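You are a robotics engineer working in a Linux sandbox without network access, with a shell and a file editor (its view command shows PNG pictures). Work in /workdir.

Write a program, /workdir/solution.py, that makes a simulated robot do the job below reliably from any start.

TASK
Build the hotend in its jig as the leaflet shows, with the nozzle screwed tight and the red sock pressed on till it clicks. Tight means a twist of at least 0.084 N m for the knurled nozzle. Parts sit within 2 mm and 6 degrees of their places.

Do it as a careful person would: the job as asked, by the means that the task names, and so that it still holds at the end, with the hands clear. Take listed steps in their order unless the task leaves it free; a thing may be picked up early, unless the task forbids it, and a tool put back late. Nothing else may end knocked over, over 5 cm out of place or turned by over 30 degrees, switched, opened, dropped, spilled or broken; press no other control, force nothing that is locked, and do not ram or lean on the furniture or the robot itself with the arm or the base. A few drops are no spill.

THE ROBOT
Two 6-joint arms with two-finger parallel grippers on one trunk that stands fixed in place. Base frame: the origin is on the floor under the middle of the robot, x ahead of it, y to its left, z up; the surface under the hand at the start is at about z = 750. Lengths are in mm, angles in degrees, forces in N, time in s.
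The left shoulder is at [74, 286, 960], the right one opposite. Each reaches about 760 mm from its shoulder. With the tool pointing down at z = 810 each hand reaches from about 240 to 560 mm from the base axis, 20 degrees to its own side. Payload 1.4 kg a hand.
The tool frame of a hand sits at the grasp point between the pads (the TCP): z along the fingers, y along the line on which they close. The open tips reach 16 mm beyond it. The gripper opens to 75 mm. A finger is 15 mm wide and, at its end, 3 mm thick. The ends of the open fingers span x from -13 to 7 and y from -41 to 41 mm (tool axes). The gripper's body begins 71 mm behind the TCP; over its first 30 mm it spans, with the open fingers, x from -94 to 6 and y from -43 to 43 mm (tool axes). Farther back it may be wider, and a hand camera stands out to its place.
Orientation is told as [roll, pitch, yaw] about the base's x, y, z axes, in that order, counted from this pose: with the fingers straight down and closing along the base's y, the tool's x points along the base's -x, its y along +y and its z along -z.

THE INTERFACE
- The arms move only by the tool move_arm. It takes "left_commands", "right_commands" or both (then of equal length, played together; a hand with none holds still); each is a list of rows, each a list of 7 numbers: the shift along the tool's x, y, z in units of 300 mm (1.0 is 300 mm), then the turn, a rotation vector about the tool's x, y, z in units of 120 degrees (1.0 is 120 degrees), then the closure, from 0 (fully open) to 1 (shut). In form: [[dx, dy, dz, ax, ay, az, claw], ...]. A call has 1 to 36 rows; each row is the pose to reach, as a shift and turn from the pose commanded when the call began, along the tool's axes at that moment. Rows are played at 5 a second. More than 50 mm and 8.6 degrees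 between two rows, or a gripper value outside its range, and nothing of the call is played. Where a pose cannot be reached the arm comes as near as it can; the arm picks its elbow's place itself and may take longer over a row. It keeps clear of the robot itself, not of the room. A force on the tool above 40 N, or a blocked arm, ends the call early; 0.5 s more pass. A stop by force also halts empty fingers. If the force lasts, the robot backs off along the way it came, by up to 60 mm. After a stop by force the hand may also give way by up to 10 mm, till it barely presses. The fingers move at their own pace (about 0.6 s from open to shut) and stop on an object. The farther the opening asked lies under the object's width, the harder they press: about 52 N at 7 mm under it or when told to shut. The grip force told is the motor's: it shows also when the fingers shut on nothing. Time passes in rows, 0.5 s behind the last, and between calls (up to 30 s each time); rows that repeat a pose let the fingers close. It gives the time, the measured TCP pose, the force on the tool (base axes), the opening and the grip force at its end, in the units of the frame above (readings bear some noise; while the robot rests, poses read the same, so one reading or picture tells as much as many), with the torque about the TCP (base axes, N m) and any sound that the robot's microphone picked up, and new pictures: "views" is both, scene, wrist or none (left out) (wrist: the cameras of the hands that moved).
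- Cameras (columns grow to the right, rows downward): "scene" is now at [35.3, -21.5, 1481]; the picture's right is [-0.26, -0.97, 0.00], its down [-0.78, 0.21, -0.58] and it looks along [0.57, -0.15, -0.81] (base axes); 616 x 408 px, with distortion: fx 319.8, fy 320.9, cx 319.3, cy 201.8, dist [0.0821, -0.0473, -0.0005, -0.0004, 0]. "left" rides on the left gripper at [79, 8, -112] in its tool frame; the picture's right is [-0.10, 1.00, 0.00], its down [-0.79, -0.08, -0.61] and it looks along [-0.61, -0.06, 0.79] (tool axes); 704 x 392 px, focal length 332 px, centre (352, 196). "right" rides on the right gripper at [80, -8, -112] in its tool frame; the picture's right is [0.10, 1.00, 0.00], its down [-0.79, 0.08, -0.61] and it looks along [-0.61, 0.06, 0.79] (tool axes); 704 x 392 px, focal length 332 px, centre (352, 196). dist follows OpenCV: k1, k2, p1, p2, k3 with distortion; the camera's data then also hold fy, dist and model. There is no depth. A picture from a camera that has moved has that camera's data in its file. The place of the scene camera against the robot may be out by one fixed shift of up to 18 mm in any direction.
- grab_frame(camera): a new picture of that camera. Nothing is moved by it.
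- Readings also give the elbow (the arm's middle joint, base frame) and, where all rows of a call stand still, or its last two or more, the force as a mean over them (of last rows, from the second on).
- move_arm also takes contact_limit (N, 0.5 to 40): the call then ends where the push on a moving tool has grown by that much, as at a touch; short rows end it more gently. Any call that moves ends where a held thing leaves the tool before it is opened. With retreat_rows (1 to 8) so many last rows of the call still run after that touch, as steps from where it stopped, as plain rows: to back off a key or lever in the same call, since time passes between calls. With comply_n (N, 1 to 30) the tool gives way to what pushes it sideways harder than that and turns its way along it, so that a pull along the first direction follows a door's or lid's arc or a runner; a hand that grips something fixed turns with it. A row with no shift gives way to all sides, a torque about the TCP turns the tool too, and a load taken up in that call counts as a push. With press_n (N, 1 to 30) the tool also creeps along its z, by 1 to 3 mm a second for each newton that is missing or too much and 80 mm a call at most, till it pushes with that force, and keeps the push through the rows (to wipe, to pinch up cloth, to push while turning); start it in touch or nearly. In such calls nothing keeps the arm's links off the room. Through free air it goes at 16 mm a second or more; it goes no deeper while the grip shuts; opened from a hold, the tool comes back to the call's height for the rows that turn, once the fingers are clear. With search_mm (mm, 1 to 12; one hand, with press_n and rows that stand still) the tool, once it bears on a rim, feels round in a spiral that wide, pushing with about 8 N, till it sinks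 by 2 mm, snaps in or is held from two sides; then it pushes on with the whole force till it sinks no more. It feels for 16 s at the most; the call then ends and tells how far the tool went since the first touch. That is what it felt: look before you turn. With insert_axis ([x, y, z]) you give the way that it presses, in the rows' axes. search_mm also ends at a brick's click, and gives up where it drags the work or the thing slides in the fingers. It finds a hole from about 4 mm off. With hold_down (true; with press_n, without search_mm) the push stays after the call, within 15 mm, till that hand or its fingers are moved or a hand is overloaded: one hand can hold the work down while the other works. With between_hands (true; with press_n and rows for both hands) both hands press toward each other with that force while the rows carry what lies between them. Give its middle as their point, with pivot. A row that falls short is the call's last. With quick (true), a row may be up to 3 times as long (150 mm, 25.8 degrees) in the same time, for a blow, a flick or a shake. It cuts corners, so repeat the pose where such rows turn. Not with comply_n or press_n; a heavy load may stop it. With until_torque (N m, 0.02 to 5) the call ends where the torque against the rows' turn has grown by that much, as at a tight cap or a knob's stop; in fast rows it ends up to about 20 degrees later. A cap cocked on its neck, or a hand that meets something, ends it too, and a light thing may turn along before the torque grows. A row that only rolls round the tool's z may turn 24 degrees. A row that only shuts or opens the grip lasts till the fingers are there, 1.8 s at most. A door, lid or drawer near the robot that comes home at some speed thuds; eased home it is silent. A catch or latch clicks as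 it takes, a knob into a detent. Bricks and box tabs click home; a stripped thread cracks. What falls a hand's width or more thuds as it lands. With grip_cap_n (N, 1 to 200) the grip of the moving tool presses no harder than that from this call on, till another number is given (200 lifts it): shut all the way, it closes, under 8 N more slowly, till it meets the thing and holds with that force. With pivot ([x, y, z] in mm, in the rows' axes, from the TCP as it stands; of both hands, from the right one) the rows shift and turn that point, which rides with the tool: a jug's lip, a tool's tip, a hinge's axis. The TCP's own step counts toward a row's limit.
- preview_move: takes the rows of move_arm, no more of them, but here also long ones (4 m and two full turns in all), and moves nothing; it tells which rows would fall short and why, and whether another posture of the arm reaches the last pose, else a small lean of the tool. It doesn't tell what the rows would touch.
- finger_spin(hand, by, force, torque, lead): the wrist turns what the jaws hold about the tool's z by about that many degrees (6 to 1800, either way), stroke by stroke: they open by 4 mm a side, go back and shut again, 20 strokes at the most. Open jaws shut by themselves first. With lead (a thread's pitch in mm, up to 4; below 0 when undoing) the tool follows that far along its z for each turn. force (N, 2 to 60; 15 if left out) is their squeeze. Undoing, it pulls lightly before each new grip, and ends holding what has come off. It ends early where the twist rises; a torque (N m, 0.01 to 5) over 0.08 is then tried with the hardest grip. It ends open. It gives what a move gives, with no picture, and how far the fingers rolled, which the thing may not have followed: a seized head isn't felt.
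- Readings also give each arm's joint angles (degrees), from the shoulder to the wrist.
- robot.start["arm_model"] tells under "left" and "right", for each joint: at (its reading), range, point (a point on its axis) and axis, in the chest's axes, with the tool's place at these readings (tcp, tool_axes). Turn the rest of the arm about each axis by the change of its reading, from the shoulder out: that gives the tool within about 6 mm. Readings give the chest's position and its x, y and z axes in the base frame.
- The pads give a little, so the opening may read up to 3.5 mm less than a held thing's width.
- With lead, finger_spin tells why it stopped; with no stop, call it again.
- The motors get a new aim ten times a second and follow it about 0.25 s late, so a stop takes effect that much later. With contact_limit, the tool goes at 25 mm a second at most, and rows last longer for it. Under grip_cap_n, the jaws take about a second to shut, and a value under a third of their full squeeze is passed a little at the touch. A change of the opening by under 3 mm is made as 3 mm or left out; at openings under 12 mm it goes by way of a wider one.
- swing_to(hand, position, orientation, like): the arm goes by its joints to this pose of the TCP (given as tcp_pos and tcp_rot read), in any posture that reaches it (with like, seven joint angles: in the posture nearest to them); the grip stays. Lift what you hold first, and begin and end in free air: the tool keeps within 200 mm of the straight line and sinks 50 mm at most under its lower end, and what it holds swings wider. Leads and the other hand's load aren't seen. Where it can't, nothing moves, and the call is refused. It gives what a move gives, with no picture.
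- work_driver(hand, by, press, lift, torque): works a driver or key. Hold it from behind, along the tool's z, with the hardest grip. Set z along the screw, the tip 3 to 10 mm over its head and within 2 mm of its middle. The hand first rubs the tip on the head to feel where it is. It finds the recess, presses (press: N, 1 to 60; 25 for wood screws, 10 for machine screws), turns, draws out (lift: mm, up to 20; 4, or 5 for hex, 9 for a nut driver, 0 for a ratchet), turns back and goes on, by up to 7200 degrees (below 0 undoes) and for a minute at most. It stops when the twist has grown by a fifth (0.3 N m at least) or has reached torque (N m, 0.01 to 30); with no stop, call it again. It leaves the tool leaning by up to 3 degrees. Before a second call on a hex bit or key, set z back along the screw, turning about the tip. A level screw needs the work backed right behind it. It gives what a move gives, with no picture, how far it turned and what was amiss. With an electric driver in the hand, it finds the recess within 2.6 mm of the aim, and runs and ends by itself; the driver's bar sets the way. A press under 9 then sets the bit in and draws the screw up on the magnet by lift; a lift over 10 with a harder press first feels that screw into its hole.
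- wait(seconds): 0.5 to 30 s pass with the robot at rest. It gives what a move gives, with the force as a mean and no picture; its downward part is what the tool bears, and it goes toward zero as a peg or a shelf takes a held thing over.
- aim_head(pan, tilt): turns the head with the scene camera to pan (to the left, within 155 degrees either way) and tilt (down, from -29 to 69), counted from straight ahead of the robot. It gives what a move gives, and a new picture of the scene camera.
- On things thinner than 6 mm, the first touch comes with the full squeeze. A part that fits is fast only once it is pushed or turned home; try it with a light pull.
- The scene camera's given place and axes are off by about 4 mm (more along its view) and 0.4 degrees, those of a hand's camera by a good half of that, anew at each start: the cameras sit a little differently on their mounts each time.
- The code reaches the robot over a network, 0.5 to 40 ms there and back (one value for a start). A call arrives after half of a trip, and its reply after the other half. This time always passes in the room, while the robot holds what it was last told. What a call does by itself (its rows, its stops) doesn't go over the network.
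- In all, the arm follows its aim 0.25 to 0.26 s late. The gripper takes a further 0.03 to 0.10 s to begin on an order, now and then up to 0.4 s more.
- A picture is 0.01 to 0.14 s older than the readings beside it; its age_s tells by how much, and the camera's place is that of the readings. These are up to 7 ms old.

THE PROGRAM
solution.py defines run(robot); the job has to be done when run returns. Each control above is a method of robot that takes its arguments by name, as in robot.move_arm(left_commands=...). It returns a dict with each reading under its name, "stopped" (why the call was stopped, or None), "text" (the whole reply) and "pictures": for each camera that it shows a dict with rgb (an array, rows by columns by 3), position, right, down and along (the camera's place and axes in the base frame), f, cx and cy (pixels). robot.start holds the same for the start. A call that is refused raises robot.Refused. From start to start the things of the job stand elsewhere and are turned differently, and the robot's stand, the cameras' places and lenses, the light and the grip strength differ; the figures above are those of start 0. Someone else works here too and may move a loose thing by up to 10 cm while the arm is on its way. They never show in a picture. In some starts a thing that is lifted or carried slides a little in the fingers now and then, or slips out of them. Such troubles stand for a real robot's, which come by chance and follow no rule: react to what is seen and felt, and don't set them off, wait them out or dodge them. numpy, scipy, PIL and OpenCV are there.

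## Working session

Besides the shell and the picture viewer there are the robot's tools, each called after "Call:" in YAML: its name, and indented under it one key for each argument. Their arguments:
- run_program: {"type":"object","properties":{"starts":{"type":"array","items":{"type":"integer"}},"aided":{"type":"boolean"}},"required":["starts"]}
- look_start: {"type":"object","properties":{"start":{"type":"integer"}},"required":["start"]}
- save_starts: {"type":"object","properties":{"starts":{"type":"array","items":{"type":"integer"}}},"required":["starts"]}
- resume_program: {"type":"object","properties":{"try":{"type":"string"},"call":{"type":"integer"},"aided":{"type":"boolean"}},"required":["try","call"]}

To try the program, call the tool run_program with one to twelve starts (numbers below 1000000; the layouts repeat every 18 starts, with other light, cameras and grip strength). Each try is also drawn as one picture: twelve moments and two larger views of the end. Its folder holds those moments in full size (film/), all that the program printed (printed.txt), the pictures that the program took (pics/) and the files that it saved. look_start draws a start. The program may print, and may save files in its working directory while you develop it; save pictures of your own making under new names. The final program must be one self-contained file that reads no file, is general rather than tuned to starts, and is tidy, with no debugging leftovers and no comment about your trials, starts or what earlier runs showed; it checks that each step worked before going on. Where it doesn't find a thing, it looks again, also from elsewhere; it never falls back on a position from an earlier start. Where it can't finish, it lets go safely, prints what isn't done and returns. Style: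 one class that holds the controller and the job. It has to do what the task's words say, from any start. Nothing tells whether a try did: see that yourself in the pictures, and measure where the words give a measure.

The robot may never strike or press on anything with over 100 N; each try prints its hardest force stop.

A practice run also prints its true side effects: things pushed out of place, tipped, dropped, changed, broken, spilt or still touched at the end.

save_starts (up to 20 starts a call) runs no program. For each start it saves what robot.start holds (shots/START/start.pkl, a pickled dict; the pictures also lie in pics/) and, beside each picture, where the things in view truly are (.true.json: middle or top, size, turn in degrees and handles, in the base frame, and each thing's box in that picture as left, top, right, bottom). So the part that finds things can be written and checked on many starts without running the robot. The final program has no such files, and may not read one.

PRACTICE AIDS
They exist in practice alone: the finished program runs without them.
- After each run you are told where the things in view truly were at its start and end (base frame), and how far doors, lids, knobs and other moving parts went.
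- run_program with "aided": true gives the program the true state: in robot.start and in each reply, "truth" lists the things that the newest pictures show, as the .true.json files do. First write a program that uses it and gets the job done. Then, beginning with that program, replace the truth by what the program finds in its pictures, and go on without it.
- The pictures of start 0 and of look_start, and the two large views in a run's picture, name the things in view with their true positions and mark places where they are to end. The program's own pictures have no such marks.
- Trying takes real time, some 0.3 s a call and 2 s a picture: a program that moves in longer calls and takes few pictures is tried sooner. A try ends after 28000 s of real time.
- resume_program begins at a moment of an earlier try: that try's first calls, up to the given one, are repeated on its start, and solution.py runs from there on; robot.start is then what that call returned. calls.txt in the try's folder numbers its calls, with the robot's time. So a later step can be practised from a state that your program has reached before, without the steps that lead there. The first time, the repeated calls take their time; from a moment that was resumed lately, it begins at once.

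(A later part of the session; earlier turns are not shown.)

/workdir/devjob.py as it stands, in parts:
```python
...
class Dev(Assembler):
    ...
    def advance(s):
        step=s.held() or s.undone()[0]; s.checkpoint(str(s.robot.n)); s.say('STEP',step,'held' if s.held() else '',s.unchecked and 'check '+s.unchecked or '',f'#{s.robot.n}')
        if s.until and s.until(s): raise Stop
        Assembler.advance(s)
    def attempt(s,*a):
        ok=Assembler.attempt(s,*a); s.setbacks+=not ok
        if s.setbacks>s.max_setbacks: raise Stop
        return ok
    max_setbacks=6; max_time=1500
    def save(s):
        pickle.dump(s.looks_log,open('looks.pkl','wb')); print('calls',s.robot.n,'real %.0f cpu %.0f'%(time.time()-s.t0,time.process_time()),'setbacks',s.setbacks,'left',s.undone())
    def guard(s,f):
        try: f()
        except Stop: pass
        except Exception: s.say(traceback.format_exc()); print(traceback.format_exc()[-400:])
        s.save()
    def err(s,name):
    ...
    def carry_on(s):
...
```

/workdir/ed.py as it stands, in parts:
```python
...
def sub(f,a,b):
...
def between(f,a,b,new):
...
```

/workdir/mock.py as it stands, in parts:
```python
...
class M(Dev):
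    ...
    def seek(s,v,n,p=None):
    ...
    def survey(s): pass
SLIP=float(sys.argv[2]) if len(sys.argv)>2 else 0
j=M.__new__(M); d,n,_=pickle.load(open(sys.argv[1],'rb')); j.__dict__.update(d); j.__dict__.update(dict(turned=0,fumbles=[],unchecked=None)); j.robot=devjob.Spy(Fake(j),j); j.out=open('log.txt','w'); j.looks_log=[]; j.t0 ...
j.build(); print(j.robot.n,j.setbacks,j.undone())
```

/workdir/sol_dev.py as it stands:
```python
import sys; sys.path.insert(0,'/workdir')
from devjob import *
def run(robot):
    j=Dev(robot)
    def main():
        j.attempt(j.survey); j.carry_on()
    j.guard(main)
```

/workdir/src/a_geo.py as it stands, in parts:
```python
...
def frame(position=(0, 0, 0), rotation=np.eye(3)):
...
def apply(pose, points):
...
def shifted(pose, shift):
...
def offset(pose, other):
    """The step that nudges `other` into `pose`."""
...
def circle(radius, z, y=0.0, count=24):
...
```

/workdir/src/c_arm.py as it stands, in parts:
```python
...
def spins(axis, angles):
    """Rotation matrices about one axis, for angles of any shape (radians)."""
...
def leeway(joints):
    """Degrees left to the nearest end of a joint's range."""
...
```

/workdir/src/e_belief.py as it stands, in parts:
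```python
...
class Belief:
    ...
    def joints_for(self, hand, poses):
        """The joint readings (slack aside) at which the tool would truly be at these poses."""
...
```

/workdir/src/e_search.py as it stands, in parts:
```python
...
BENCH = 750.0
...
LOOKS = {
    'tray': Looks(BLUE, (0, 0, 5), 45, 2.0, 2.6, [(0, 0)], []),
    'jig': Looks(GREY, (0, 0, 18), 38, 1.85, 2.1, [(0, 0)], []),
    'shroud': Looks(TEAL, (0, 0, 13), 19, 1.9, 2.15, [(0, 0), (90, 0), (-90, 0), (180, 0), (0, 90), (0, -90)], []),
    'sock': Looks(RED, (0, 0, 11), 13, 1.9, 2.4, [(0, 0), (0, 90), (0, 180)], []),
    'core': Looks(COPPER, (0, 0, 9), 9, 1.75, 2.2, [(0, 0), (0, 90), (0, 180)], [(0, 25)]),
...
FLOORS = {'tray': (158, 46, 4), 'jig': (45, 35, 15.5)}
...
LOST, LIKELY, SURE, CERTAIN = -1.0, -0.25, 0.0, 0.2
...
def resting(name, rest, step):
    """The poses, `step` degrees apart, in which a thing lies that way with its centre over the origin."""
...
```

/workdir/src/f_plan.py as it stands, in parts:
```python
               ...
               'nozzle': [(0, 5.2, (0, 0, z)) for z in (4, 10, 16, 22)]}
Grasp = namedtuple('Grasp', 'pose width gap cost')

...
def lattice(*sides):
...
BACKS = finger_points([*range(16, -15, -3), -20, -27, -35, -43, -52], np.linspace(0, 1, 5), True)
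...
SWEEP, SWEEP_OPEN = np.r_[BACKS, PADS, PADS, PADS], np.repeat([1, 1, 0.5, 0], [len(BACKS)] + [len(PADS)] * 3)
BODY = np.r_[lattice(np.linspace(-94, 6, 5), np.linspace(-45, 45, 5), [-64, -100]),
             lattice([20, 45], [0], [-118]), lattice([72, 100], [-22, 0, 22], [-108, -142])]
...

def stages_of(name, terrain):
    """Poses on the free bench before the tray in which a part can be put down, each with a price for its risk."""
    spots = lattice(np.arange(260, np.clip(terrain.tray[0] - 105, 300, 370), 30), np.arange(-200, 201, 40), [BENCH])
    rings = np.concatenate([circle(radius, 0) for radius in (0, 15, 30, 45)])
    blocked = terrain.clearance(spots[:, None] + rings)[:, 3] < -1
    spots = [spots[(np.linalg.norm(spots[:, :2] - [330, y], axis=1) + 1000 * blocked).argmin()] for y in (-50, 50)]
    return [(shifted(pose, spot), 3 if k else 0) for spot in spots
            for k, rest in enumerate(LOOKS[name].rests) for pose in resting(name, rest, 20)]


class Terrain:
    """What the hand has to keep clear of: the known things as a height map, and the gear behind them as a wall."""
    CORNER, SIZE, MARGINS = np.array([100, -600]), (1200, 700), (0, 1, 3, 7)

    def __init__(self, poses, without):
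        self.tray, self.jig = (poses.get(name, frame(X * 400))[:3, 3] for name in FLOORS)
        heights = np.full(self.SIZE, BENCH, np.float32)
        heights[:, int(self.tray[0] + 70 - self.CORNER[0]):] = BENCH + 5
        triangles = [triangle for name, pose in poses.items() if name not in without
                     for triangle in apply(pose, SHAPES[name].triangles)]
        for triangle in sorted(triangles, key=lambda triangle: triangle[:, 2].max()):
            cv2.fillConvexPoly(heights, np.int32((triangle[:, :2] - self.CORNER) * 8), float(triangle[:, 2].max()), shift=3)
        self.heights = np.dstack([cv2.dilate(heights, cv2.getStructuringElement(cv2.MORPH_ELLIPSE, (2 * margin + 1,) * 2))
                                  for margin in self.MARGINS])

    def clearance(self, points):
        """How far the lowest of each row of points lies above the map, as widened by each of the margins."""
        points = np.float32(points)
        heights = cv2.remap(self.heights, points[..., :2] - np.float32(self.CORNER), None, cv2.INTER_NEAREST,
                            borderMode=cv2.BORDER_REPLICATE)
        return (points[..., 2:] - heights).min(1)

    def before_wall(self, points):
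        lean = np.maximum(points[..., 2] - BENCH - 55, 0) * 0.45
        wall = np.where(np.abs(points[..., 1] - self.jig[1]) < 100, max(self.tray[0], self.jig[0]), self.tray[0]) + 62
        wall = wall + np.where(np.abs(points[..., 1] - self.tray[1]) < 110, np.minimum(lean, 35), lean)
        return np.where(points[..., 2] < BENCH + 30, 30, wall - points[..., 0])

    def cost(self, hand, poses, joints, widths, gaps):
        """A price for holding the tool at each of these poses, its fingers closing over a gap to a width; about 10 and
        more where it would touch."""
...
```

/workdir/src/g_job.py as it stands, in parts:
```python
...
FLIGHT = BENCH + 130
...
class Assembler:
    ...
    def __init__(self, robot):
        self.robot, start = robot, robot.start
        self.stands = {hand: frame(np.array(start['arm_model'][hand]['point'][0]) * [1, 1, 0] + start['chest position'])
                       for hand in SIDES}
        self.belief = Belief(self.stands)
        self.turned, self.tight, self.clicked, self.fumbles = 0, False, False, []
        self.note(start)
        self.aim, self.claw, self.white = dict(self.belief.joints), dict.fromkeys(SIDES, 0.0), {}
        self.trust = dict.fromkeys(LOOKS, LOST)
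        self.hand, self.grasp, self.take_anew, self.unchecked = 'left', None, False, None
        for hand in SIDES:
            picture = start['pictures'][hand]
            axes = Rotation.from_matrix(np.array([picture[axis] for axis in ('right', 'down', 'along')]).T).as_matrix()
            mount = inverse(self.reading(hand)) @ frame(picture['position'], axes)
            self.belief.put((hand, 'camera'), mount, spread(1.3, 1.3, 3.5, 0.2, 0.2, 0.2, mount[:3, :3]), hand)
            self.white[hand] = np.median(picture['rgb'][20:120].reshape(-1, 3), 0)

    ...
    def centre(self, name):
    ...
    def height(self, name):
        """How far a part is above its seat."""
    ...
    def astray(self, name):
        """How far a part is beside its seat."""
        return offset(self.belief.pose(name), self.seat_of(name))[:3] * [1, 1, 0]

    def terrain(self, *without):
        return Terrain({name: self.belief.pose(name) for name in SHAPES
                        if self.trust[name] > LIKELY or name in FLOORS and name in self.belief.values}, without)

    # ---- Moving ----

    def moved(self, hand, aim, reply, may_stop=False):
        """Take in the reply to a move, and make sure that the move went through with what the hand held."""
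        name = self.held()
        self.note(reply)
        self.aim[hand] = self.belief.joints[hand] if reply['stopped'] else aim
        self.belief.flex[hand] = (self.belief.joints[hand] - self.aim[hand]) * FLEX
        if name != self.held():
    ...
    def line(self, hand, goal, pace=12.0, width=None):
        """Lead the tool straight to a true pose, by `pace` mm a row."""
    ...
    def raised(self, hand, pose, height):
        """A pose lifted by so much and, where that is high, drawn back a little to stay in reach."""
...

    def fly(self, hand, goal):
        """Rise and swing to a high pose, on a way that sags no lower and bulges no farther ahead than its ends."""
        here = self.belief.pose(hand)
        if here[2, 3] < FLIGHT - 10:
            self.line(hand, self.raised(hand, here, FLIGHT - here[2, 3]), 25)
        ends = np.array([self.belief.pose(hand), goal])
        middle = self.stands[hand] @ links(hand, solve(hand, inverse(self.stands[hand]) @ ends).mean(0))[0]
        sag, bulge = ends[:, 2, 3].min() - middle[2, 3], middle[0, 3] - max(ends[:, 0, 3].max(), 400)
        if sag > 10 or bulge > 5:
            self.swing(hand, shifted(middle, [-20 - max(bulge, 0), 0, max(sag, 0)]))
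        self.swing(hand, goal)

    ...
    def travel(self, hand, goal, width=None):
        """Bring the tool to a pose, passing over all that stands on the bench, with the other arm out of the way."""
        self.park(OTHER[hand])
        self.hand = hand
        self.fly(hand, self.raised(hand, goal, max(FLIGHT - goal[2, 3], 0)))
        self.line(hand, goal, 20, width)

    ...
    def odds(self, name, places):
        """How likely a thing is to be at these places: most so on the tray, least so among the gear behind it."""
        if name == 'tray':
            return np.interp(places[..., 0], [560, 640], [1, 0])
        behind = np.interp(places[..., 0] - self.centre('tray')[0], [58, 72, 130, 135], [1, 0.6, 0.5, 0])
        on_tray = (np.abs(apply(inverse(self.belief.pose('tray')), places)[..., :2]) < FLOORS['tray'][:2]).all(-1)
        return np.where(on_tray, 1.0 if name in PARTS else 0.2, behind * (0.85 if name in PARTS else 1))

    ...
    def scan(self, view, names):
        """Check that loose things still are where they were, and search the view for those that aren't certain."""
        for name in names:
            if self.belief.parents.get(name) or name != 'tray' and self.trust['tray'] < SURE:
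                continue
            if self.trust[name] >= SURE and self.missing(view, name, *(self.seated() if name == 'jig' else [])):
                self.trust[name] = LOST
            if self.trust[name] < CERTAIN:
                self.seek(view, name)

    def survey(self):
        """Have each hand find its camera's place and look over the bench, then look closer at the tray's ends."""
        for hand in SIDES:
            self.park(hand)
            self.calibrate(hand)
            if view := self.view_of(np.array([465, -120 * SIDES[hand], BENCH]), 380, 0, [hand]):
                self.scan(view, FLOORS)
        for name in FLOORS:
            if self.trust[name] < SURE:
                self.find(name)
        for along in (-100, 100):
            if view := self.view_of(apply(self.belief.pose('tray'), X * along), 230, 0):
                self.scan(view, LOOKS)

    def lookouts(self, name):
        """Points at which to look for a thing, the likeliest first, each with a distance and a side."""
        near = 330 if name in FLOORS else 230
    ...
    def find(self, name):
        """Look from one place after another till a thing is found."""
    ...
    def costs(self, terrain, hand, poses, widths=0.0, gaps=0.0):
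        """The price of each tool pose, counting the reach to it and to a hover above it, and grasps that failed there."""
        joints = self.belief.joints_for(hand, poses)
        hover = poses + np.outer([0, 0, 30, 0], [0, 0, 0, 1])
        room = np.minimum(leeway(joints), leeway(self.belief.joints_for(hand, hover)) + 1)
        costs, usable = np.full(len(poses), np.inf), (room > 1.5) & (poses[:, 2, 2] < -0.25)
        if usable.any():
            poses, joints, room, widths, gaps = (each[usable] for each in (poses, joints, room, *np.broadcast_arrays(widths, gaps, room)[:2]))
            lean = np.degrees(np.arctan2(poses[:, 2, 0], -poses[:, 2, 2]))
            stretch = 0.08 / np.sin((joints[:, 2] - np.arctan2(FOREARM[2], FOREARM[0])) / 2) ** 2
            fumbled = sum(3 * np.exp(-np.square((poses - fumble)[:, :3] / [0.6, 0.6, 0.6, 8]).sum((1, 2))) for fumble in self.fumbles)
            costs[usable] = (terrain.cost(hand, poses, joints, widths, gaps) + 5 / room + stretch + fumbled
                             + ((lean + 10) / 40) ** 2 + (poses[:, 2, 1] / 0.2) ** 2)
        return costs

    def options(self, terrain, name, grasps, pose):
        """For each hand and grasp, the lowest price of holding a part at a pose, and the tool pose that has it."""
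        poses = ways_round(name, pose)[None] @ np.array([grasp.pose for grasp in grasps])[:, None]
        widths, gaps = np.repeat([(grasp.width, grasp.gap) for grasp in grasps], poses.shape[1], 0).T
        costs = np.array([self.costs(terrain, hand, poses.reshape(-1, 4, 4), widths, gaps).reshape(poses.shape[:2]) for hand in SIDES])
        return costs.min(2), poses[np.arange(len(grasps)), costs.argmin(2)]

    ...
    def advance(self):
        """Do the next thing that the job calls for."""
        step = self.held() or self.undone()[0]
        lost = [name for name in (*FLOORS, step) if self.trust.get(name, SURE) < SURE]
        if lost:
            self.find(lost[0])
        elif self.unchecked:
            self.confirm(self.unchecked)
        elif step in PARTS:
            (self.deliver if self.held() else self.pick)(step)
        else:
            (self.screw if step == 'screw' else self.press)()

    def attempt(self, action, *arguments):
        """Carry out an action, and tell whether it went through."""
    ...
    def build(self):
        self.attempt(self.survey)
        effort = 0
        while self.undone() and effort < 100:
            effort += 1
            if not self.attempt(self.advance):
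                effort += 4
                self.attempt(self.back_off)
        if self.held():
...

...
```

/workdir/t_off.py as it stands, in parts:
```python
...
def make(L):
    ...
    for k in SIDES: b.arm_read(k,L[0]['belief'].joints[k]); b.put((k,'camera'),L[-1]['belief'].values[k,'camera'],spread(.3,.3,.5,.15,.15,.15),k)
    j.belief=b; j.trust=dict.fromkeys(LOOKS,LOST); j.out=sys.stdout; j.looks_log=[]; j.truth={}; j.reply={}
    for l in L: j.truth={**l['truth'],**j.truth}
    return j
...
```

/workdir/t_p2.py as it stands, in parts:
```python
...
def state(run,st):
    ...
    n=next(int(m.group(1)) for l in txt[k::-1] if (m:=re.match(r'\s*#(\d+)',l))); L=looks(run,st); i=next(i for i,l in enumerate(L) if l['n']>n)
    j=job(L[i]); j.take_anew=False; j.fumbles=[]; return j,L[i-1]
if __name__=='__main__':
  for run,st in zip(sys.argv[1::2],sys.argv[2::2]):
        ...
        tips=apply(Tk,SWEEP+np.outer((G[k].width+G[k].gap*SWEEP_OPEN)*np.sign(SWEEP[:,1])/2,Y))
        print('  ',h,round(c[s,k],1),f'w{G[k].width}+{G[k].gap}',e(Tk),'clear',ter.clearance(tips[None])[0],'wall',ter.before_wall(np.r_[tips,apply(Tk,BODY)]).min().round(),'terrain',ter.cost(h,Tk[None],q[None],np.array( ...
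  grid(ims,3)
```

View /workdir/v/a.png

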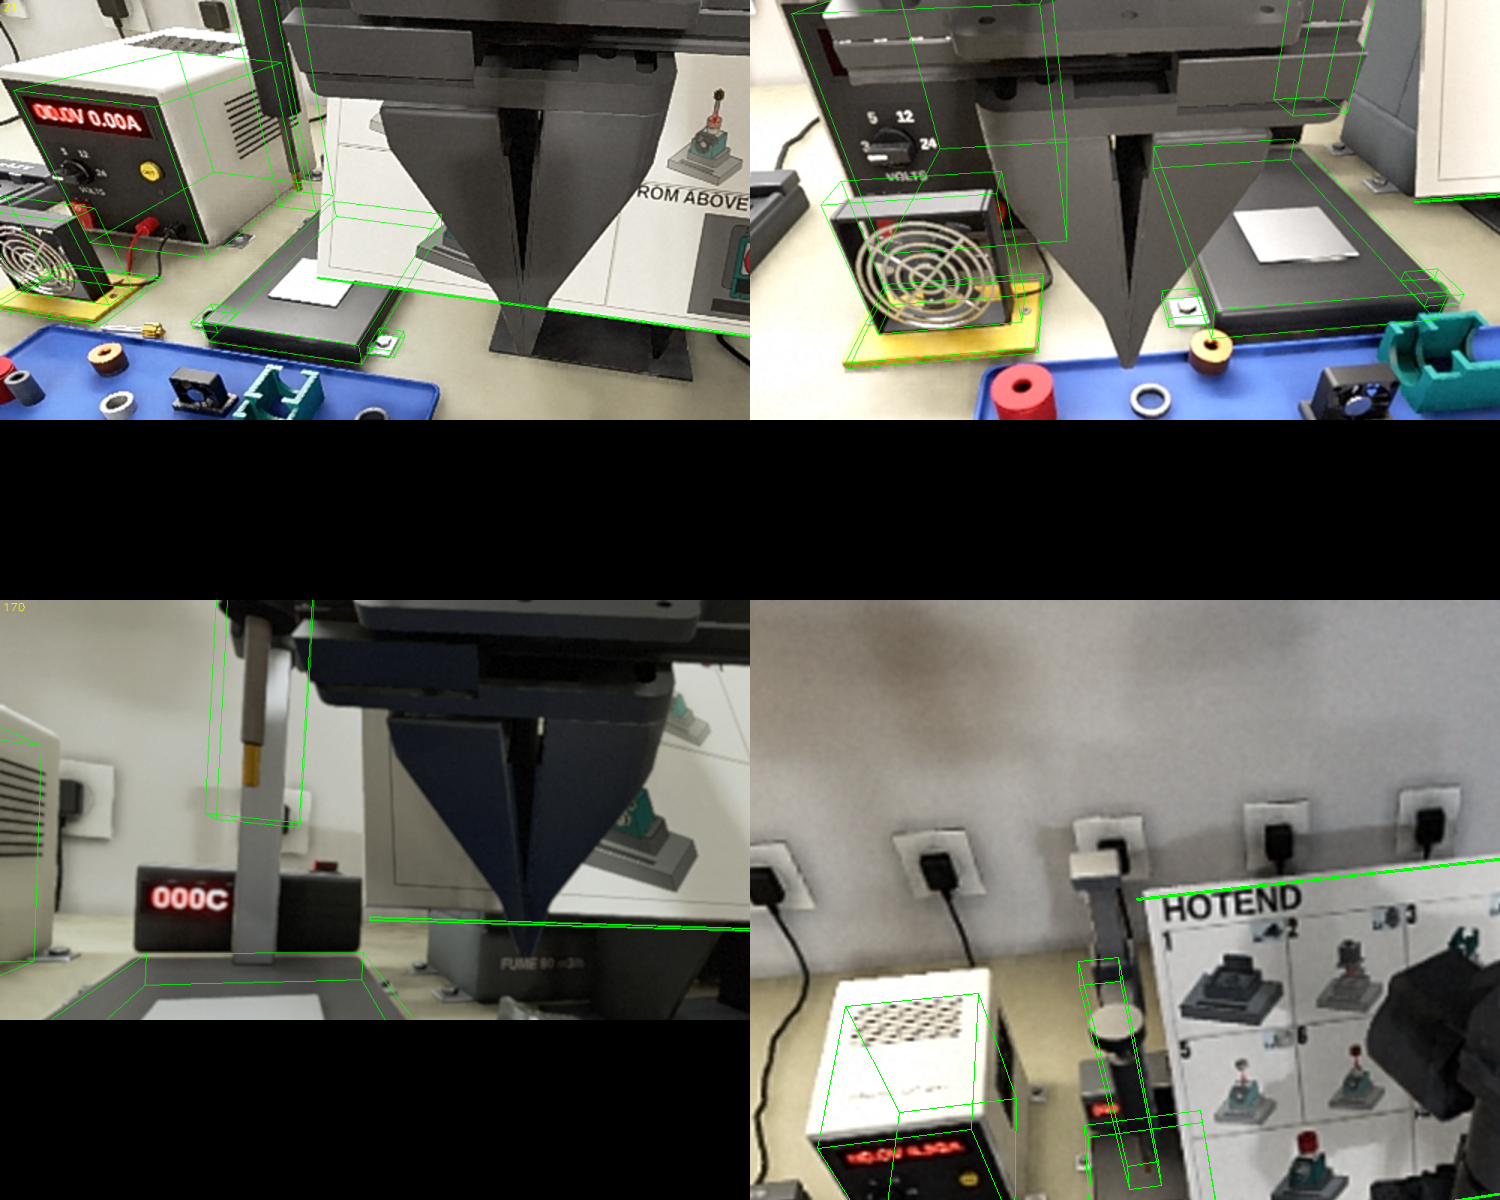

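```bash
cd /workdir; export OPENBLAS_NUM_THREADS=1; python3 - <<'E'
from ed import *
between(P,"def stages_of(",None,'''def stages_of(name, terrain):
    """Poses on the free bench before the tray in which a part can be let go, each with a price for its risk."""
    spots = lattice(np.arange(260, np.clip(terrain.station[0] - 105, 300, 370), 30), np.arange(-200, 201, 40), [BENCH])
    rings = np.concatenate([circle(radius, 0) for radius in (0, 15, 30, 45)])
    blocked = terrain.clearance(spots[:, None] + rings)[:, 3] < -1
    spots = [spots[(np.linalg.norm(spots[:, :2] - [330, y], axis=1) + 1000 * blocked).argmin()] for y in (-50, 50)]
    rests = [(rest, 3 * bool(k)) for k, rest in enumerate(LOOKS[name].rests)] + [((0, 100), 1)] * (name == 'nozzle')
    return [(shifted(pose, spot), risk) for spot in spots for rest, risk in rests for pose in resting(name, rest, 20)]


def placed(poses, points):
    return np.float32(points) @ np.float32(poses[:, :3, :3].transpose(0, 2, 1)) + np.float32(poses[:, None, :3, 3])


def hull(hand, poses, joints):
    """For each tool pose, points on the gripper's body, its camera and the wrist's motor."""
    wrist = spins(Z, SIDES[hand] * joints[:, 0]) @ spins(Y, joints[:, 1:4].sum(1) - np.pi)
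    motor = placed(poses, -TCP_FROM_WRIST[None]) + lattice([-30, 40, 105], [-30, 0, 30], [-33, 45]) @ wrist.transpose(0, 2, 1)
    return np.concatenate([placed(poses, BODY), motor], 1)


def overreach(station, points):
    """How far rows of points reach beyond the room in which the hand can move sideways past all the gear."""
    return np.maximum(points[..., 0] - station[0] - 55 - np.clip((points[..., 2] - BENCH - 70) / 2, 0, 45), 0).max(-1)


class Terrain:
    """What the hand has to keep clear of, as a height map: the known things and the gear about the tray's station."""
    CORNER, SIZE, MARGINS = np.array([100, -600]), (1200, 700), (0, 1, 3, 7, 20)

    def __init__(self, poses, station):
        self.station, heights = station, np.full(self.SIZE, BENCH, np.float32)
        faces = [triangle for name, pose in poses.items() for triangle in apply(pose, SHAPES[name].triangles)]
        faces += [np.array([[near, right], [far, right], [far, left], [near, left]]) @ [X, Y] + [*station[:2], BENCH + top]
                  for near, far, right, left, top in GEAR]
        for face in sorted(faces, key=lambda face: face[:, 2].max()):
            cv2.fillConvexPoly(heights, np.int32((face[:, :2] - self.CORNER) * 8), float(face[:, 2].max()), shift=3)
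        self.heights = np.dstack([cv2.dilate(heights, cv2.getStructuringElement(cv2.MORPH_ELLIPSE, (2 * margin + 1,) * 2))
                                  for margin in self.MARGINS])

    def clearance(self, points):
        """How far the lowest of each row of points lies above the map, as widened by each of the margins."""
        points = np.float32(points)
        heights = cv2.remap(self.heights, points[..., :2] - np.float32(self.CORNER), None, cv2.INTER_NEAREST,
                            borderMode=cv2.BORDER_REPLICATE)
        return (points[..., 2:] - heights).transpose(0, 2, 1).copy().min(2)

    def cost(self, hand, poses, joints, widths, gaps):
        """A price for holding the tool at each of these poses, its fingers closing over a gap to a width; about 10 and
        more where it would touch."""
        opened = np.float32((widths[:, None] + gaps[:, None] * SWEEP_OPEN) * np.sign(SWEEP[:, 1]) / 2)
        tips = self.clearance(placed(poses, SWEEP) + opened[..., None] * np.float32(poses[:, None, :3, 1]))
        body = hull(hand, poses, joints)
        close, wide = self.clearance(body)[:, 3:].T
        trunk = np.where((np.abs(body[..., 1]) < 220) & (body[..., 2] < 950), 185 - body[..., 0], 0).max(1)
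        return (np.clip([0.3, 0.8, 1.3, -10] - tips[:, :4], 0, [8, 4, 4, 10]) @ [4, 1, 0.4, 0.15]
                + (np.maximum(12 - close, 0) / 4) ** 2 + np.clip((5 - wide) / 10, 0, 3)
                + overreach(self.station, body) / 40 + (np.maximum(trunk, 0) / 6) ** 2)
''')
sub(P,"Grasp = namedtuple(","""# The gear that stands about the tray, as boxes against the tray's station: x from and to, y from and to, and height.
GEAR = [(65, 135, 135, 235, 4), (76, 104, 144, 226, 83), (165, 400, 115, 255, 160),  # test fan and power supply
        (65, 300, -90, 40, 20), (77, 103, -112, 62, 7), (120, 300, -45, -5, 330),  # insert press
        (-55, 20, 222, 282, 18), (0, 200, -600, -440, 60),  # battery cells and soldering iron
        *[(x, 400, -480, -60, 75 + 1.9 * (x - 76)) for x in range(76, 220, 4)]]  # leaflet
Grasp = namedtuple(""")
between(J,"    def terrain(self","    # ---- Moving",'''    def terrain(self, *without):
        return Terrain({name: self.belief.pose(name) for name in SHAPES if name not in without
                        and (self.trust[name] > LIKELY or name in FLOORS and name in self.belief.values)}, self.station)

''')
between(J,"    def fly(self","        ends = np.array",'''    def aloft(self, hand, pose):
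        """The pose from which the tool comes down to a given one: over all the parts, and in front of all the gear."""
        pose = self.raised(hand, pose, max(FLIGHT - pose[2, 3], 0))
        body = hull(hand, pose[None], self.belief.joints_for(hand, pose)[None])[0]
        return shifted(pose, -X * overreach(self.station, np.r_[body, apply(pose, BACKS)]))

    def fly(self, hand, goal):
        """Rise and swing to a high pose, on a way that sags no lower and bulges no farther ahead than its ends."""
        here = self.belief.pose(hand)
        if np.linalg.norm(offset(above := self.aloft(hand, here), here)) > 10:
            self.line(hand, above, 25)
''')
sub(J,"self.fly(hand, self.raised(hand, goal, max(FLIGHT - goal[2, 3], 0)))","self.fly(hand, self.aloft(hand, goal))")
sub(J,"places[..., 0] - self.centre('tray')[0], [58","places[..., 0] - self.station[0], [58")
sub(J,"        self.trust = dict.fromkeys(LOOKS, LOST)\n","        self.trust, self.station, self.surveyed = dict.fromkeys(LOOKS, LOST), X * 400, False\n")
sub(J,"""            if self.trust[name] < CERTAIN:
                self.seek(view, name)
""","""            if self.trust[name] < CERTAIN:
                self.seek(view, name)
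            if not self.surveyed and self.trust['tray'] >= SURE:
                self.station = self.centre('tray')
""")
sub(J,"""                self.scan(view, LOOKS)

    def lookouts""","""                self.scan(view, LOOKS)
        self.surveyed = True

    def lookouts""")
sub(J,"""        if lost:
            self.find(lost[0])""","""        if not self.surveyed:
            self.survey()
        elif lost:
            self.find(lost[0])""")
sub(J,"        self.attempt(self.survey)\n        effort = 0","        effort = 0")
between(J,"        joints = self.belief.joints_for(hand, poses)\n        hover","    def options(",'''        costs, usable = np.full(len(poses), np.inf), np.flatnonzero((poses[:, 2, 2] < -0.25) & (np.abs(poses[:, 2, 1]) < 0.6))
        joints, hover = (self.belief.joints_for(hand, poses[usable] + np.outer([0, 0, rise, 0], [0, 0, 0, 1])) for rise in (0, 30))
        room = np.minimum(leeway(joints), leeway(hover) + 1)
        usable, joints, room = (each[room > 1.5] for each in (usable, joints, room))
        if len(usable):
            poses, widths, gaps = (each[usable] for each in (poses, *np.broadcast_arrays(widths, gaps, costs)[:2]))
            lean = np.degrees(np.arctan2(poses[:, 2, 0], -poses[:, 2, 2]))
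            stretch = 0.08 / np.sin((joints[:, 2] - np.arctan2(FOREARM[2], FOREARM[0])) / 2) ** 2
            fumbled = sum(3 * np.exp(-np.square((poses - fumble)[:, :3] / [0.6, 0.6, 0.6, 8]).sum((1, 2))) for fumble in self.fumbles)
            costs[usable] = (terrain.cost(hand, poses, joints, widths, gaps) + 5 / room + stretch + fumbled
                             + ((lean + 10) / 40) ** 2 + (poses[:, 2, 1] / 0.2) ** 2)
        return costs

''')
sub('sol_dev.py',"j.attempt(j.survey); j.carry_on()","j.carry_on()")
sub('t_n.py',"return j\n","j.station=j.centre('tray') if 'tray' in j.belief.values else X*400; j.surveyed=True; j.fumbles=[]; j.stands={k:frame([60,-300*SIDES[k],959.8]) for k in SIDES}; return j\n")
sub('mock.py',"unchecked=None));","unchecked=None,surveyed=True,station=j.centre('tray')));")
sub('t_p2.py',"'wall',ter.before_wall(np.r_[tips,apply(Tk,BODY)]).min().round(),","'body',ter.clearance(hull(h,Tk[None],q[None]))[0,3:],")
sub('t_off.py',"j.reply={}\n","j.reply={}; j.station=X*400; j.surveyed=False\n")
E
cp sol_dev.py solution.py; python3 t_p.py nozzle 31 50 30 5 30 8 31 42 31 40 31 37;  python3 t_p2.py 31 50 30 5 31 42
```

```text
50 left [15.2  0.7  0.5  8. ] w5.2+12 [  3. -27.  -4.] tip [4.  0.  4.7] J3 118 stage 18s
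50 left [17.9  3.   0.9  8. ] w5.2+12 [ -5. -37.   7.] tip [3.7 0.7 5.4] J3 126 stage 17s
5 left [15.4  4.5  0.9  5.8] w12.6+6 [ 49. -30. -20.] tip [ 2.6 -1.  34. ] J3 111 stage 17s
5 left [17.   4.   0.8  5.8] w5.2+12 [-143.    7.   -2.] tip [ 1.6 -0.  18.3] J3 83 stage 17s
8 left [14.   1.6  0.4  5.3] w5.2+6 [ -9. -11.   4.] tip [ 3.7  0.7 14.6] J3 67 stage 17s
8 left [16.2  3.2  0.5  5.3] w5.2+6 [ -6. -21.  -7.] tip [ 2.6  0.  14.8] J3 90 stage 17s
42 left [37.2 24.   0.2  5.8] w5.2+6 [-63.  -6.  25.] tip [1.9 0.7 2. ] J3 105 stage 18s
42 left [40.2 27.   0.2  5.8] w5.2+6 [-63.  -6.  25.] tip [1.9 0.7 2. ] J3 105 stage 17s
40 left [10.4  0.9  0.3  5.7] w12.6+12 [-95.   0.  -0.] tip [ 2.   0.  32.5] J3 58 stage 16s
40 left [10.9  0.9  0.6  5.8] w12.6+12 [85. -0.  0.] tip [ 2.   0.  36.5] J3 73 stage 16s
37 left [9.4 0.5 0.3 5.6] w12.6+12 [ 61. -13.  -5.] tip [ 3.7  0.  32.8] J3 87 stage 17s
37 left [9.6 0.7 0.3 5.7] w12.6+12 [-121.  -12.    5.] tip [ 4.   0.  35.2] J3 85 stage 16s
50 in tray: stem end [-49.4  36.1  14.7] knurl [-49.1  69.5   7.1] tray [423.31 157.36 754.9 ] [485.0, 204.0, 760.0]
   left 0.7 w5.2+12 [  3. -27.  -4.] clear [ 2.16  2.16  1.36 -0.24 -6.53] body [70.77 49.09] terrain [0.16] J [ 15.  31. 118.   0.  96.  15.]
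   left 40.2 w12.6+12 [  5. -42.  -5.] clear [-20.32 -20.52 -20.52 -20.72 -21.77] body [26.3 26.3] terrain [39.19] J [ 16.  33. 127. -25. 100.  14.]
5 in tray: stem end [-146.3   36.6   13.4] knurl [-166.7   64.1   11.5] tray [428.89 -52.68 754.8 ] [479.0, 109.0, 762.0]
   left 3.0 w12.6+6 [ 45. -41. -10.] clear [  1.84   1.46   1.06 -72.81 -77.94] body [27.68 19.5 ] terrain [1.72] J [ 32.  42. 104.  11. 127.  70.]
   left 4.0 w5.2+12 [-143.    7.   -2.] clear [  0.11   0.03  -0.11  -3.01 -72.7 ] body [55.98  6.58] terrain [3.11] J [  33.   49.   83.   47.   97. -106.]
42 in tray: stem end [-169.2   60.9    4.3] knurl [-139.1   77.     8. ] tray [423.56  48.74 754.86] [496.0, 203.0, 756.0]
   left 24.0 w5.2+6 [-63.  -6.  25.] clear [ -2.49  -3.3  -77.46 -79.08 -84.82] body [12.4   3.07] terrain [19.44] J [ 20.  41. 106.  13. 104. -43.]
   left 44.7 w12.6+12 [-66. -16.  15.] clear [-77.77 -77.77 -77.77 -80.95 -83.18] body [6.26 0.6 ] terrain [42.83] J [ 16.  42. 100.  18.  88. -45.]
```

```bash
cd /workdir; export OPENBLAS_NUM_THREADS=1; sed -i 's/j=job(L\[i\]); j.take_anew=False; j.fumbles=\[\];/j=job(L[i]); j.station=job(L[11]).station; j.take_anew=False; j.fumbles=[];/' t_p.py t_p2.py; python3 t_p.py nozzle 31 42; python3 t_p2.py 31 42; python3 mock.py /workdir/runs/031_start44/cp_30.pkl 0.004; grep -E "PLAN|PRINT|STROKE" /tmp/mock/log.txt | cut -c1-150 | uniq -w 14; python3 t_off.py 31 51 31 2>&1 | cut -c1-120 | grep -v noseek
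```

```text
42 left [11.9  2.9  0.3  5.8] w12.6+12 [-64. -16.   5.] tip [ 3.8 -0.  33.1] J3 88 stage 17s
42 left [14.9  5.9  0.3  5.8] w12.6+12 [-64. -16.   5.] tip [ 3.8 -0.  33.1] J3 88 stage 16s
42 in tray: stem end [-169.2   60.9    4.3] knurl [-139.1   77.     8. ] tray [423.56  48.74 754.86] [496.0, 203.0, 756.0]
   left 2.9 w12.6+12 [-64. -16.   5.] clear [ 0.88  0.88  0.88  0.88 -8.68] body [55.38 -0.67] terrain [2.42] J [ 14.  47.  89.  31.  80. -47.]
   left 2.6 w5.2+12 [-63.  -6.   5.] clear [  1.92   1.92   1.92  -7.4  -19.33] body [54.55  2.76] terrain [2.02] J [ 15.  50.  82.  41.  88. -46.]
428 0 []
PLAN cooler right [4.2 0.5 0.7 0. ] w28+12 [ 79. -30.  -0.] [-57. -30.  -0.]  0s
PLAN shroud right [5.8 0.6 2.1 0. ] w37+12 [  1. -30.  -0.] [-57. -30.  -0.]  0s
PLAN fan left [8.2 0.8 0.5 3.9] w30+12 [  1. -30.   0.] [-90. -30.   0.] STAGE [320. -40. 750.] 4s
PLAN fan right [3.9 0.4 0.6 0. ] w30+12 [ 90. -25.   0.] [-57. -25.  -0.]  0s
PLAN ring right [7.5 2.5 1.5 0. ] w18+12 [160.  22.   0.] [113.  20.   0.]  1s
PLAN core left [13.8  0.5  0.2 10. ] w20+12 [85. -9. -0.] [-100.  -10.    0.] STAGE [321.6  48.9 760. ] 6s
PLAN core right [7.1 1.  2.6 0. ] w20+12 [ 80. -45.   0.] [113.  45.   0.]  1s
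PLAN nozzle left [14.9  1.5  0.5  5.6] w5.2+6 [-10. -18.   6.] [-60. -27.   0.] STAGE [302.6  -9.9 752.6] 16s
PLAN nozzle right [5.7 1.2 1.5 0. ] w12.6+12 [-60.  27.   0.] [ 23. -55.  -0.]  1s
STROKE right -10 86 -88
PLAN sock right [5.9 1.9 1.  0. ] w26+12 [ 49. -46.   0.] [ 33. -45.  -0.]  1s
PRINT The hotend is built.
   #11 SEEK tray 0.30 beat -1.00 10s vs truth [ -5.1 -10.2  -0. ] yaw -97/-95 tilt 0/0
   #11 SEEK jig 0.18 beat -1.00 5s vs truth [-16.3  -9.3   0.5] yaw -127/-126 tilt 0/0
view 11 left 22
   #21 tray 0.92 moved [ 4.   4.4 -0.   0.   0.   0.8] vs truth [-5.4 -3.5 -0. ] yaw -96/-95 tilt 0/0
   #21 jig 0.75 moved [ 2.7 -1.5  0.   0.   0.  -0.1] vs truth [-5.8 -6.8  0.5] yaw -126/-126 tilt 0/0
   #21 SEEK jig 0.50 beat 0.18 1s vs truth [-5.2 -6.8  0.5] yaw -127/-126 tilt 0/0
view 21 right 9
   #24 tray 0.97 moved [ 0.4  2.8  0.  -0.   0.   0.7] vs truth [-3.6 -2.4  0. ] yaw -95/-95 tilt 0/0
   #24 SEEK shroud 0.94 beat -1.00 3s vs truth [-3.7 -3.2  1. ] yaw -95/-95 tilt 1/0
   #24 SEEK sock 0.61 beat -1.00 1s vs truth [-2.1 -1.  -0.6] yaw 2/-95 tilt 1/0
   #24 SEEK core 0.19 beat -1.00 4s vs truth [-3.7 -2.3 -0.7] yaw 10/-51 tilt 25/25
   #24 SEEK cooler 0.68 beat -1.00 2s vs truth [-3.1 -2.2  0.4] yaw -18/-18 tilt 0/0
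   #24 SEEK fan 0.65 beat -1.00 5s vs truth [-1.9 -1.9 -0.7] yaw -96/-95 tilt 2/1
   #24 SEEK ring 0.40 beat -1.00 1s vs truth [-2.6 -2.3 -0.1] yaw -2/-95 tilt 2/0
view 24 right 22
   #29 tray 1.15 moved [-0.8 -0.7 -0.   0.   0.  -0.3] vs truth [-3.8 -2.3  0. ] yaw -95/-95 tilt 0/0
   #29 jig 0.99 moved [-0.2  0.  -0.   0.   0.  -0. ] vs truth [-2.6 -4.3  0.5] yaw -126/-126 tilt 0/0
   #29 shroud 1.02 moved [ 0.  -0.4 -0.1  0.3 -0.1  0.1] vs truth [-4.2 -3.6  1.1] yaw -95/-95 tilt 1/0
   #29 cooler 0.50 moved [ 0.5 -0.1 -0.2  0.1 -0.3  0.3] vs truth [-4.3 -3.3  0.5] yaw -18/-18 tilt 1/0
   #29 fan 0.85 moved [-1.2  0.3  0.6 -0.1  0.6 -0.6] vs truth [-3.8 -2.4  0.1] yaw -96/-95 tilt 2/1
view 29 right 7
{'tray': 0.3, 'jig': 0.5, 'shroud': 0.94, 'sock': 0.61, 'core': 0.19, 'cooler': 0.68, 'fan': 0.65, 'ring': 0.4, 'nozzle'
```

```bash
cd /workdir; sed -i 's/max_setbacks=6; max_time=1500/max_setbacks=7; max_time=1900/' devjob.py; cp sol_dev.py solution.py; cat solution.py; df -h /workdir | tail -1
```

```text
import sys; sys.path.insert(0,'/workdir')
from devjob import *
def run(robot):
    j=Dev(robot)
    def main():
        j.carry_on()
    j.guard(main)
/dev/vda        252G  3.4G   78G   5% /
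```

Call:
run_program:
  starts: [56,59,60,61,62,63,64,65,68,69,70,71]
  aided: true

```text
start 56: the program ran to its end; ended at 1253 s after 617 calls; force stops 0; side effects: none; picture: runs/033_start56/film.png
truly, at the start (base frame, mm): hotend jig middle [445.0, -193.0, 772.0], turned 167.0 degrees; finned cooler middle [479.0, -70.0, 779.0], turned -90.0 degrees; fan shroud middle [462.0, -1.0, 767.0], turned 83.0 degrees; small fan middle [479.0, 50.0, 769.0], turned -90.0 degrees; insulator ring middle [463.0, 100.0, 759.0], turned -90.0 degrees; heater core middle [441.0, 178.0, 762.0], turned -13.0 degrees; knurled nozzle middle [528.0, 102.0, 762.0], turned 179.0 degrees; silicone sock middle [493.0, 176.0, 765.0], turned 82.0 degrees; rough bracket middle [470.0, 520.0, 771.0], turned -90.0 degrees; leaflet middle [626.0, -215.0, 919.0], turned -90.0 degrees; pasted board middle [475.0, 400.0, 756.0], turned -86.0 degrees; battery cell middle [470.0, 325.0, 759.0], turned 0.0 degrees; reflow hot plate start button middle [502.0, 575.0, 778.0], slid to -0.0 (shut 0.0, open 3.0); battery cell middle [460.0, 290.0, 759.0], turned 0.0 degrees; soldering iron cord middle [556.0, -378.0, 756.0]; cell charger test button middle [580.0, 440.0, 775.0], slid to -0.0 (shut 0.0, open 3.0)
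truly, at the end (base frame, mm): hotend jig middle [445.0, -193.0, 772.0], turned 167.0 degrees; finned cooler middle [443.0, -201.0, 790.0], turned -13.0 degrees; fan shroud middle [445.0, -194.0, 795.0], turned 167.0 degrees; small fan middle [448.0, -182.0, 799.0], turned 167.0 degrees; insulator ring middle [444.0, -201.0, 815.0], turned -47.0 degrees; heater core middle [444.0, -201.0, 824.0], turned -71.0 degrees; knurled nozzle middle [443.0, -201.0, 824.0], turned -163.0 degrees; silicone sock middle [444.0, -201.0, 833.0], turned 39.0 degrees; pasted board middle [475.0, 400.0, 756.0], turned -86.0 degrees; rough bracket middle [470.0, 520.0, 771.0], turned -90.0 degrees; battery cell middle [470.0, 325.0, 759.0], turned 0.0 degrees; battery cell middle [460.0, 290.0, 759.0], turned 0.0 degrees; soldering iron middle [575.0, -440.0, 789.0], turned -90.0 degrees; reflow hot plate start button middle [502.0, 575.0, 778.0], slid to -0.0 (shut 0.0, open 3.0); iron rest middle [550.0, -440.0, 774.0], turned -90.0 degrees; red lead middle [333.0, -720.0, 752.0]
truly, parts that move: reflow hot plate start button slides from 0 (shut) to 3 (open) mm: -0 at the start, -0 to -0 on the way, -0 at the end; cell charger test button slides from 0 (shut) to 3 (open) mm: -0 at the start, -0 to -0 on the way, -0 at the end; test fan turns from 0 (shut) to 360 (open) degrees: 0 at the start, 0 to 0 on the way, 0 at the end; insert press knob slides from 0 (shut) to 75 (open) mm: -0 at the start, -0 to -0 on the way, -0 at the end; bench power supply output button slides from 0 (shut) to 3 (open) mm: -0 at the start, -0 to -0 on the way, -0 at the end; bench power supply volts dial turns from 0 (shut) to 180 (open) degrees: 0 at the start, 0 to 0 on the way, 0 at the end; bench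 power supply power switch turns from -7 (shut) to 7 (open) degrees: -7 at the start, -7 to -7 on the way, -7 at the end; fume extractor power switch turns from -7 (shut) to 7 (open) degrees: -7 at the start, -7 to -7 on the way, -7 at the end
calls 617 real 4336 cpu 432 setbacks 1 left []

start 59: the program ran to its end; ended at 1149 s after 544 calls; force stops 0; side effects: none; picture: runs/033_start59/film.png
truly, at the start (base frame, mm): hotend jig middle [438.0, -274.0, 772.0], turned 163.0 degrees; finned cooler middle [435.0, -174.0, 779.0], turned -89.0 degrees; fan shroud middle [433.0, -111.0, 767.0], turned -89.0 degrees; small fan middle [432.0, -54.0, 769.0], turned -89.0 degrees; insulator ring middle [414.0, -5.0, 759.0], turned -89.0 degrees; heater core middle [465.0, 30.0, 762.0], turned -166.0 degrees; knurled nozzle middle [479.0, 109.0, 762.0], turned 180.0 degrees; silicone sock middle [444.0, 87.0, 765.0], turned -89.0 degrees; rough bracket middle [420.0, 420.0, 771.0], turned -90.0 degrees; reflow hot plate start button middle [452.0, 475.0, 778.0], slid to -0.0 (shut 0.0, open 3.0); leaflet middle [576.0, -315.0, 919.0], turned -90.0 degrees; pasted board middle [425.0, 300.0, 756.0], turned -86.0 degrees; battery cell middle [420.0, 225.0, 759.0], turned 0.0 degrees; cell charger test button middle [530.0, 340.0, 775.0], slid to -0.0 (shut 0.0, open 3.0); battery cell middle [410.0, 190.0, 759.0], turned 0.0 degrees; hotend tray middle [432.0, -49.0, 763.0], turned -89.0 degrees
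truly, at the end (base frame, mm): hotend jig middle [438.0, -274.0, 772.0], turned 163.0 degrees; finned cooler middle [435.0, -282.0, 790.0], turned -17.0 degrees; fan shroud middle [437.0, -276.0, 795.0], turned 163.0 degrees; small fan middle [441.0, -263.0, 799.0], turned 162.0 degrees; insulator ring middle [436.0, -282.0, 815.0], turned -124.0 degrees; knurled nozzle middle [435.0, -282.0, 824.0], turned 109.0 degrees; silicone sock middle [436.0, -282.0, 833.0], turned -121.0 degrees; rough bracket middle [420.0, 420.0, 771.0], turned -90.0 degrees; reflow hot plate start button middle [452.0, 475.0, 778.0], slid to -0.0 (shut 0.0, open 3.0); pasted board middle [425.0, 300.0, 756.0], turned -86.0 degrees; soldering iron middle [525.0, -540.0, 789.0], turned -90.0 degrees; battery cell middle [420.0, 225.0, 759.0], turned 0.0 degrees; soldering iron cord middle [506.0, -478.0, 756.0]; iron rest middle [500.0, -540.0, 774.0], turned -90.0 degrees; battery cell middle [410.0, 190.0, 759.0], turned 0.0 degrees; leaflet middle [576.0, -315.0, 919.0], turned -90.0 degrees
truly, parts that move: reflow hot plate start button slides from 0 (shut) to 3 (open) mm: -0 at the start, -0 to -0 on the way, -0 at the end; cell charger test button slides from 0 (shut) to 3 (open) mm: -0 at the start, -0 to -0 on the way, -0 at the end; test fan turns from 0 (shut) to 360 (open) degrees: 0 at the start, 0 to 0 on the way, 0 at the end; bench power supply output button slides from 0 (shut) to 3 (open) mm: -0 at the start, -0 to -0 on the way, -0 at the end; bench power supply volts dial turns from 0 (shut) to 180 (open) degrees: 0 at the start, 0 to 0 on the way, 0 at the end; insert press knob slides from 0 (shut) to 75 (open) mm: -0 at the start, -0 to -0 on the way, -0 at the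 end; bench power supply power switch turns from -7 (shut) to 7 (open) degrees: -7 at the start, -7 to -7 on the way, -7 at the end; heat insert press power switch turns from -7 (shut) to 7 (open) degrees: -7 at the start, -7 to -7 on the way, -7 at the end
calls 544 real 4287 cpu 422 setbacks 0 left []

start 60: the program ran to its end; ended at 1116 s after 525 calls; force stops 0; side effects: none; picture: runs/033_start60/film.png
truly, at the start (base frame, mm): hotend jig middle [381.0, -174.0, 772.0], turned -120.0 degrees; finned cooler middle [370.0, -29.0, 774.0], turned -63.0 degrees; fan shroud middle [429.0, 43.0, 767.0], turned -90.0 degrees; small fan middle [429.0, 100.0, 769.0], turned -90.0 degrees; insulator ring middle [413.0, 150.0, 759.0], turned -90.0 degrees; heater core middle [447.0, 185.0, 762.0], turned -90.0 degrees; knurled nozzle middle [483.0, 196.0, 759.0], turned -59.0 degrees; silicone sock middle [412.0, 237.0, 765.0], turned -26.0 degrees; leaflet middle [576.0, -165.0, 919.0], turned -90.0 degrees; pasted board middle [425.0, 450.0, 756.0], turned -86.0 degrees; battery cell middle [420.0, 375.0, 759.0], turned 0.0 degrees; rough bracket middle [420.0, 570.0, 771.0], turned -90.0 degrees; battery cell middle [410.0, 340.0, 759.0], turned 0.0 degrees; hotend tray middle [429.0, 105.0, 763.0], turned -90.0 degrees; reflow hot plate start button middle [452.0, 625.0, 778.0], slid to -0.0 (shut 0.0, open 3.0); insert press knob middle [616.0, 80.0, 980.0], slid to -0.0 (shut 0.0, open 75.0)
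truly, at the end (base frame, mm): hotend jig middle [381.0, -174.0, 772.0], turned -120.0 degrees; finned cooler middle [388.0, -178.0, 790.0], turned -120.0 degrees; fan shroud middle [382.0, -175.0, 795.0], turned -120.0 degrees; small fan middle [371.0, -169.0, 799.0], turned -120.0 degrees; insulator ring middle [387.0, -178.0, 815.0], turned -161.0 degrees; heater core middle [388.0, -178.0, 824.0], turned -145.0 degrees; knurled nozzle middle [388.0, -178.0, 824.0], turned 51.0 degrees; silicone sock middle [388.0, -178.0, 833.0], turned -4.0 degrees; battery cell middle [420.0, 375.0, 759.0], turned 0.0 degrees; battery cell middle [410.0, 340.0, 759.0], turned 0.0 degrees; pasted board middle [425.0, 450.0, 756.0], turned -86.0 degrees; soldering iron middle [525.0, -390.0, 789.0], turned -90.0 degrees; rough bracket middle [420.0, 570.0, 771.0], turned -90.0 degrees; iron rest middle [500.0, -390.0, 774.0], turned -90.0 degrees; red lead middle [283.0, -670.0, 752.0]; soldering iron cord middle [506.0, -328.0, 756.0]
truly, parts that move: reflow hot plate start button slides from 0 (shut) to 3 (open) mm: -0 at the start, -0 to -0 on the way, -0 at the end; insert press knob slides from 0 (shut) to 75 (open) mm: -0 at the start, -0 to -0 on the way, -0 at the end; test fan turns from 0 (shut) to 360 (open) degrees: 0 at the start, 0 to 0 on the way, 0 at the end; bench power supply output button slides from 0 (shut) to 3 (open) mm: -0 at the start, -0 to -0 on the way, -0 at the end; bench power supply volts dial turns from 0 (shut) to 180 (open) degrees: 0 at the start, 0 to 0 on the way, 0 at the end; bench power supply power switch turns from -7 (shut) to 7 (open) degrees: -7 at the start, -7 to -7 on the way, -7 at the end; fume extractor power switch turns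 from -7 (shut) to 7 (open) degrees: -7 at the start, -7 to -7 on the way, -7 at the end; cell charger test button slides from 0 (shut) to 3 (open) mm: -0 at the start, -0 to -0 on the way, -0 at the end
calls 525 real 3974 cpu 454 setbacks 0 left []

start 61: the program ran to its end; ended at 1118 s after 544 calls; force stops 0; side effects: none; picture: runs/033_start61/film.png
truly, at the start (base frame, mm): hotend jig middle [485.0, -265.0, 772.0], turned -45.0 degrees; finned cooler middle [526.0, -140.0, 778.0], turned 77.0 degrees; fan shroud middle [529.0, -57.0, 767.0], turned -90.0 degrees; small fan middle [529.0, 0.0, 769.0], turned -90.0 degrees; insulator ring middle [513.0, 50.0, 759.0], turned -90.0 degrees; heater core middle [472.0, 83.0, 760.0], turned 20.0 degrees; knurled nozzle middle [557.0, 54.0, 760.0], turned -78.0 degrees; silicone sock middle [545.0, 141.0, 765.0], turned -90.0 degrees; rough bracket middle [520.0, 470.0, 771.0], turned -90.0 degrees; pasted board middle [525.0, 350.0, 756.0], turned -86.0 degrees; reflow hot plate start button middle [552.0, 525.0, 778.0], slid to -0.0 (shut 0.0, open 3.0); battery cell middle [520.0, 275.0, 759.0], turned 0.0 degrees; battery cell middle [510.0, 240.0, 759.0], turned 0.0 degrees; leaflet middle [676.0, -265.0, 919.0], turned -90.0 degrees; cell charger test button middle [630.0, 390.0, 775.0], slid to -0.0 (shut 0.0, open 3.0); hotend tray middle [529.0, 5.0, 763.0], turned -90.0 degrees
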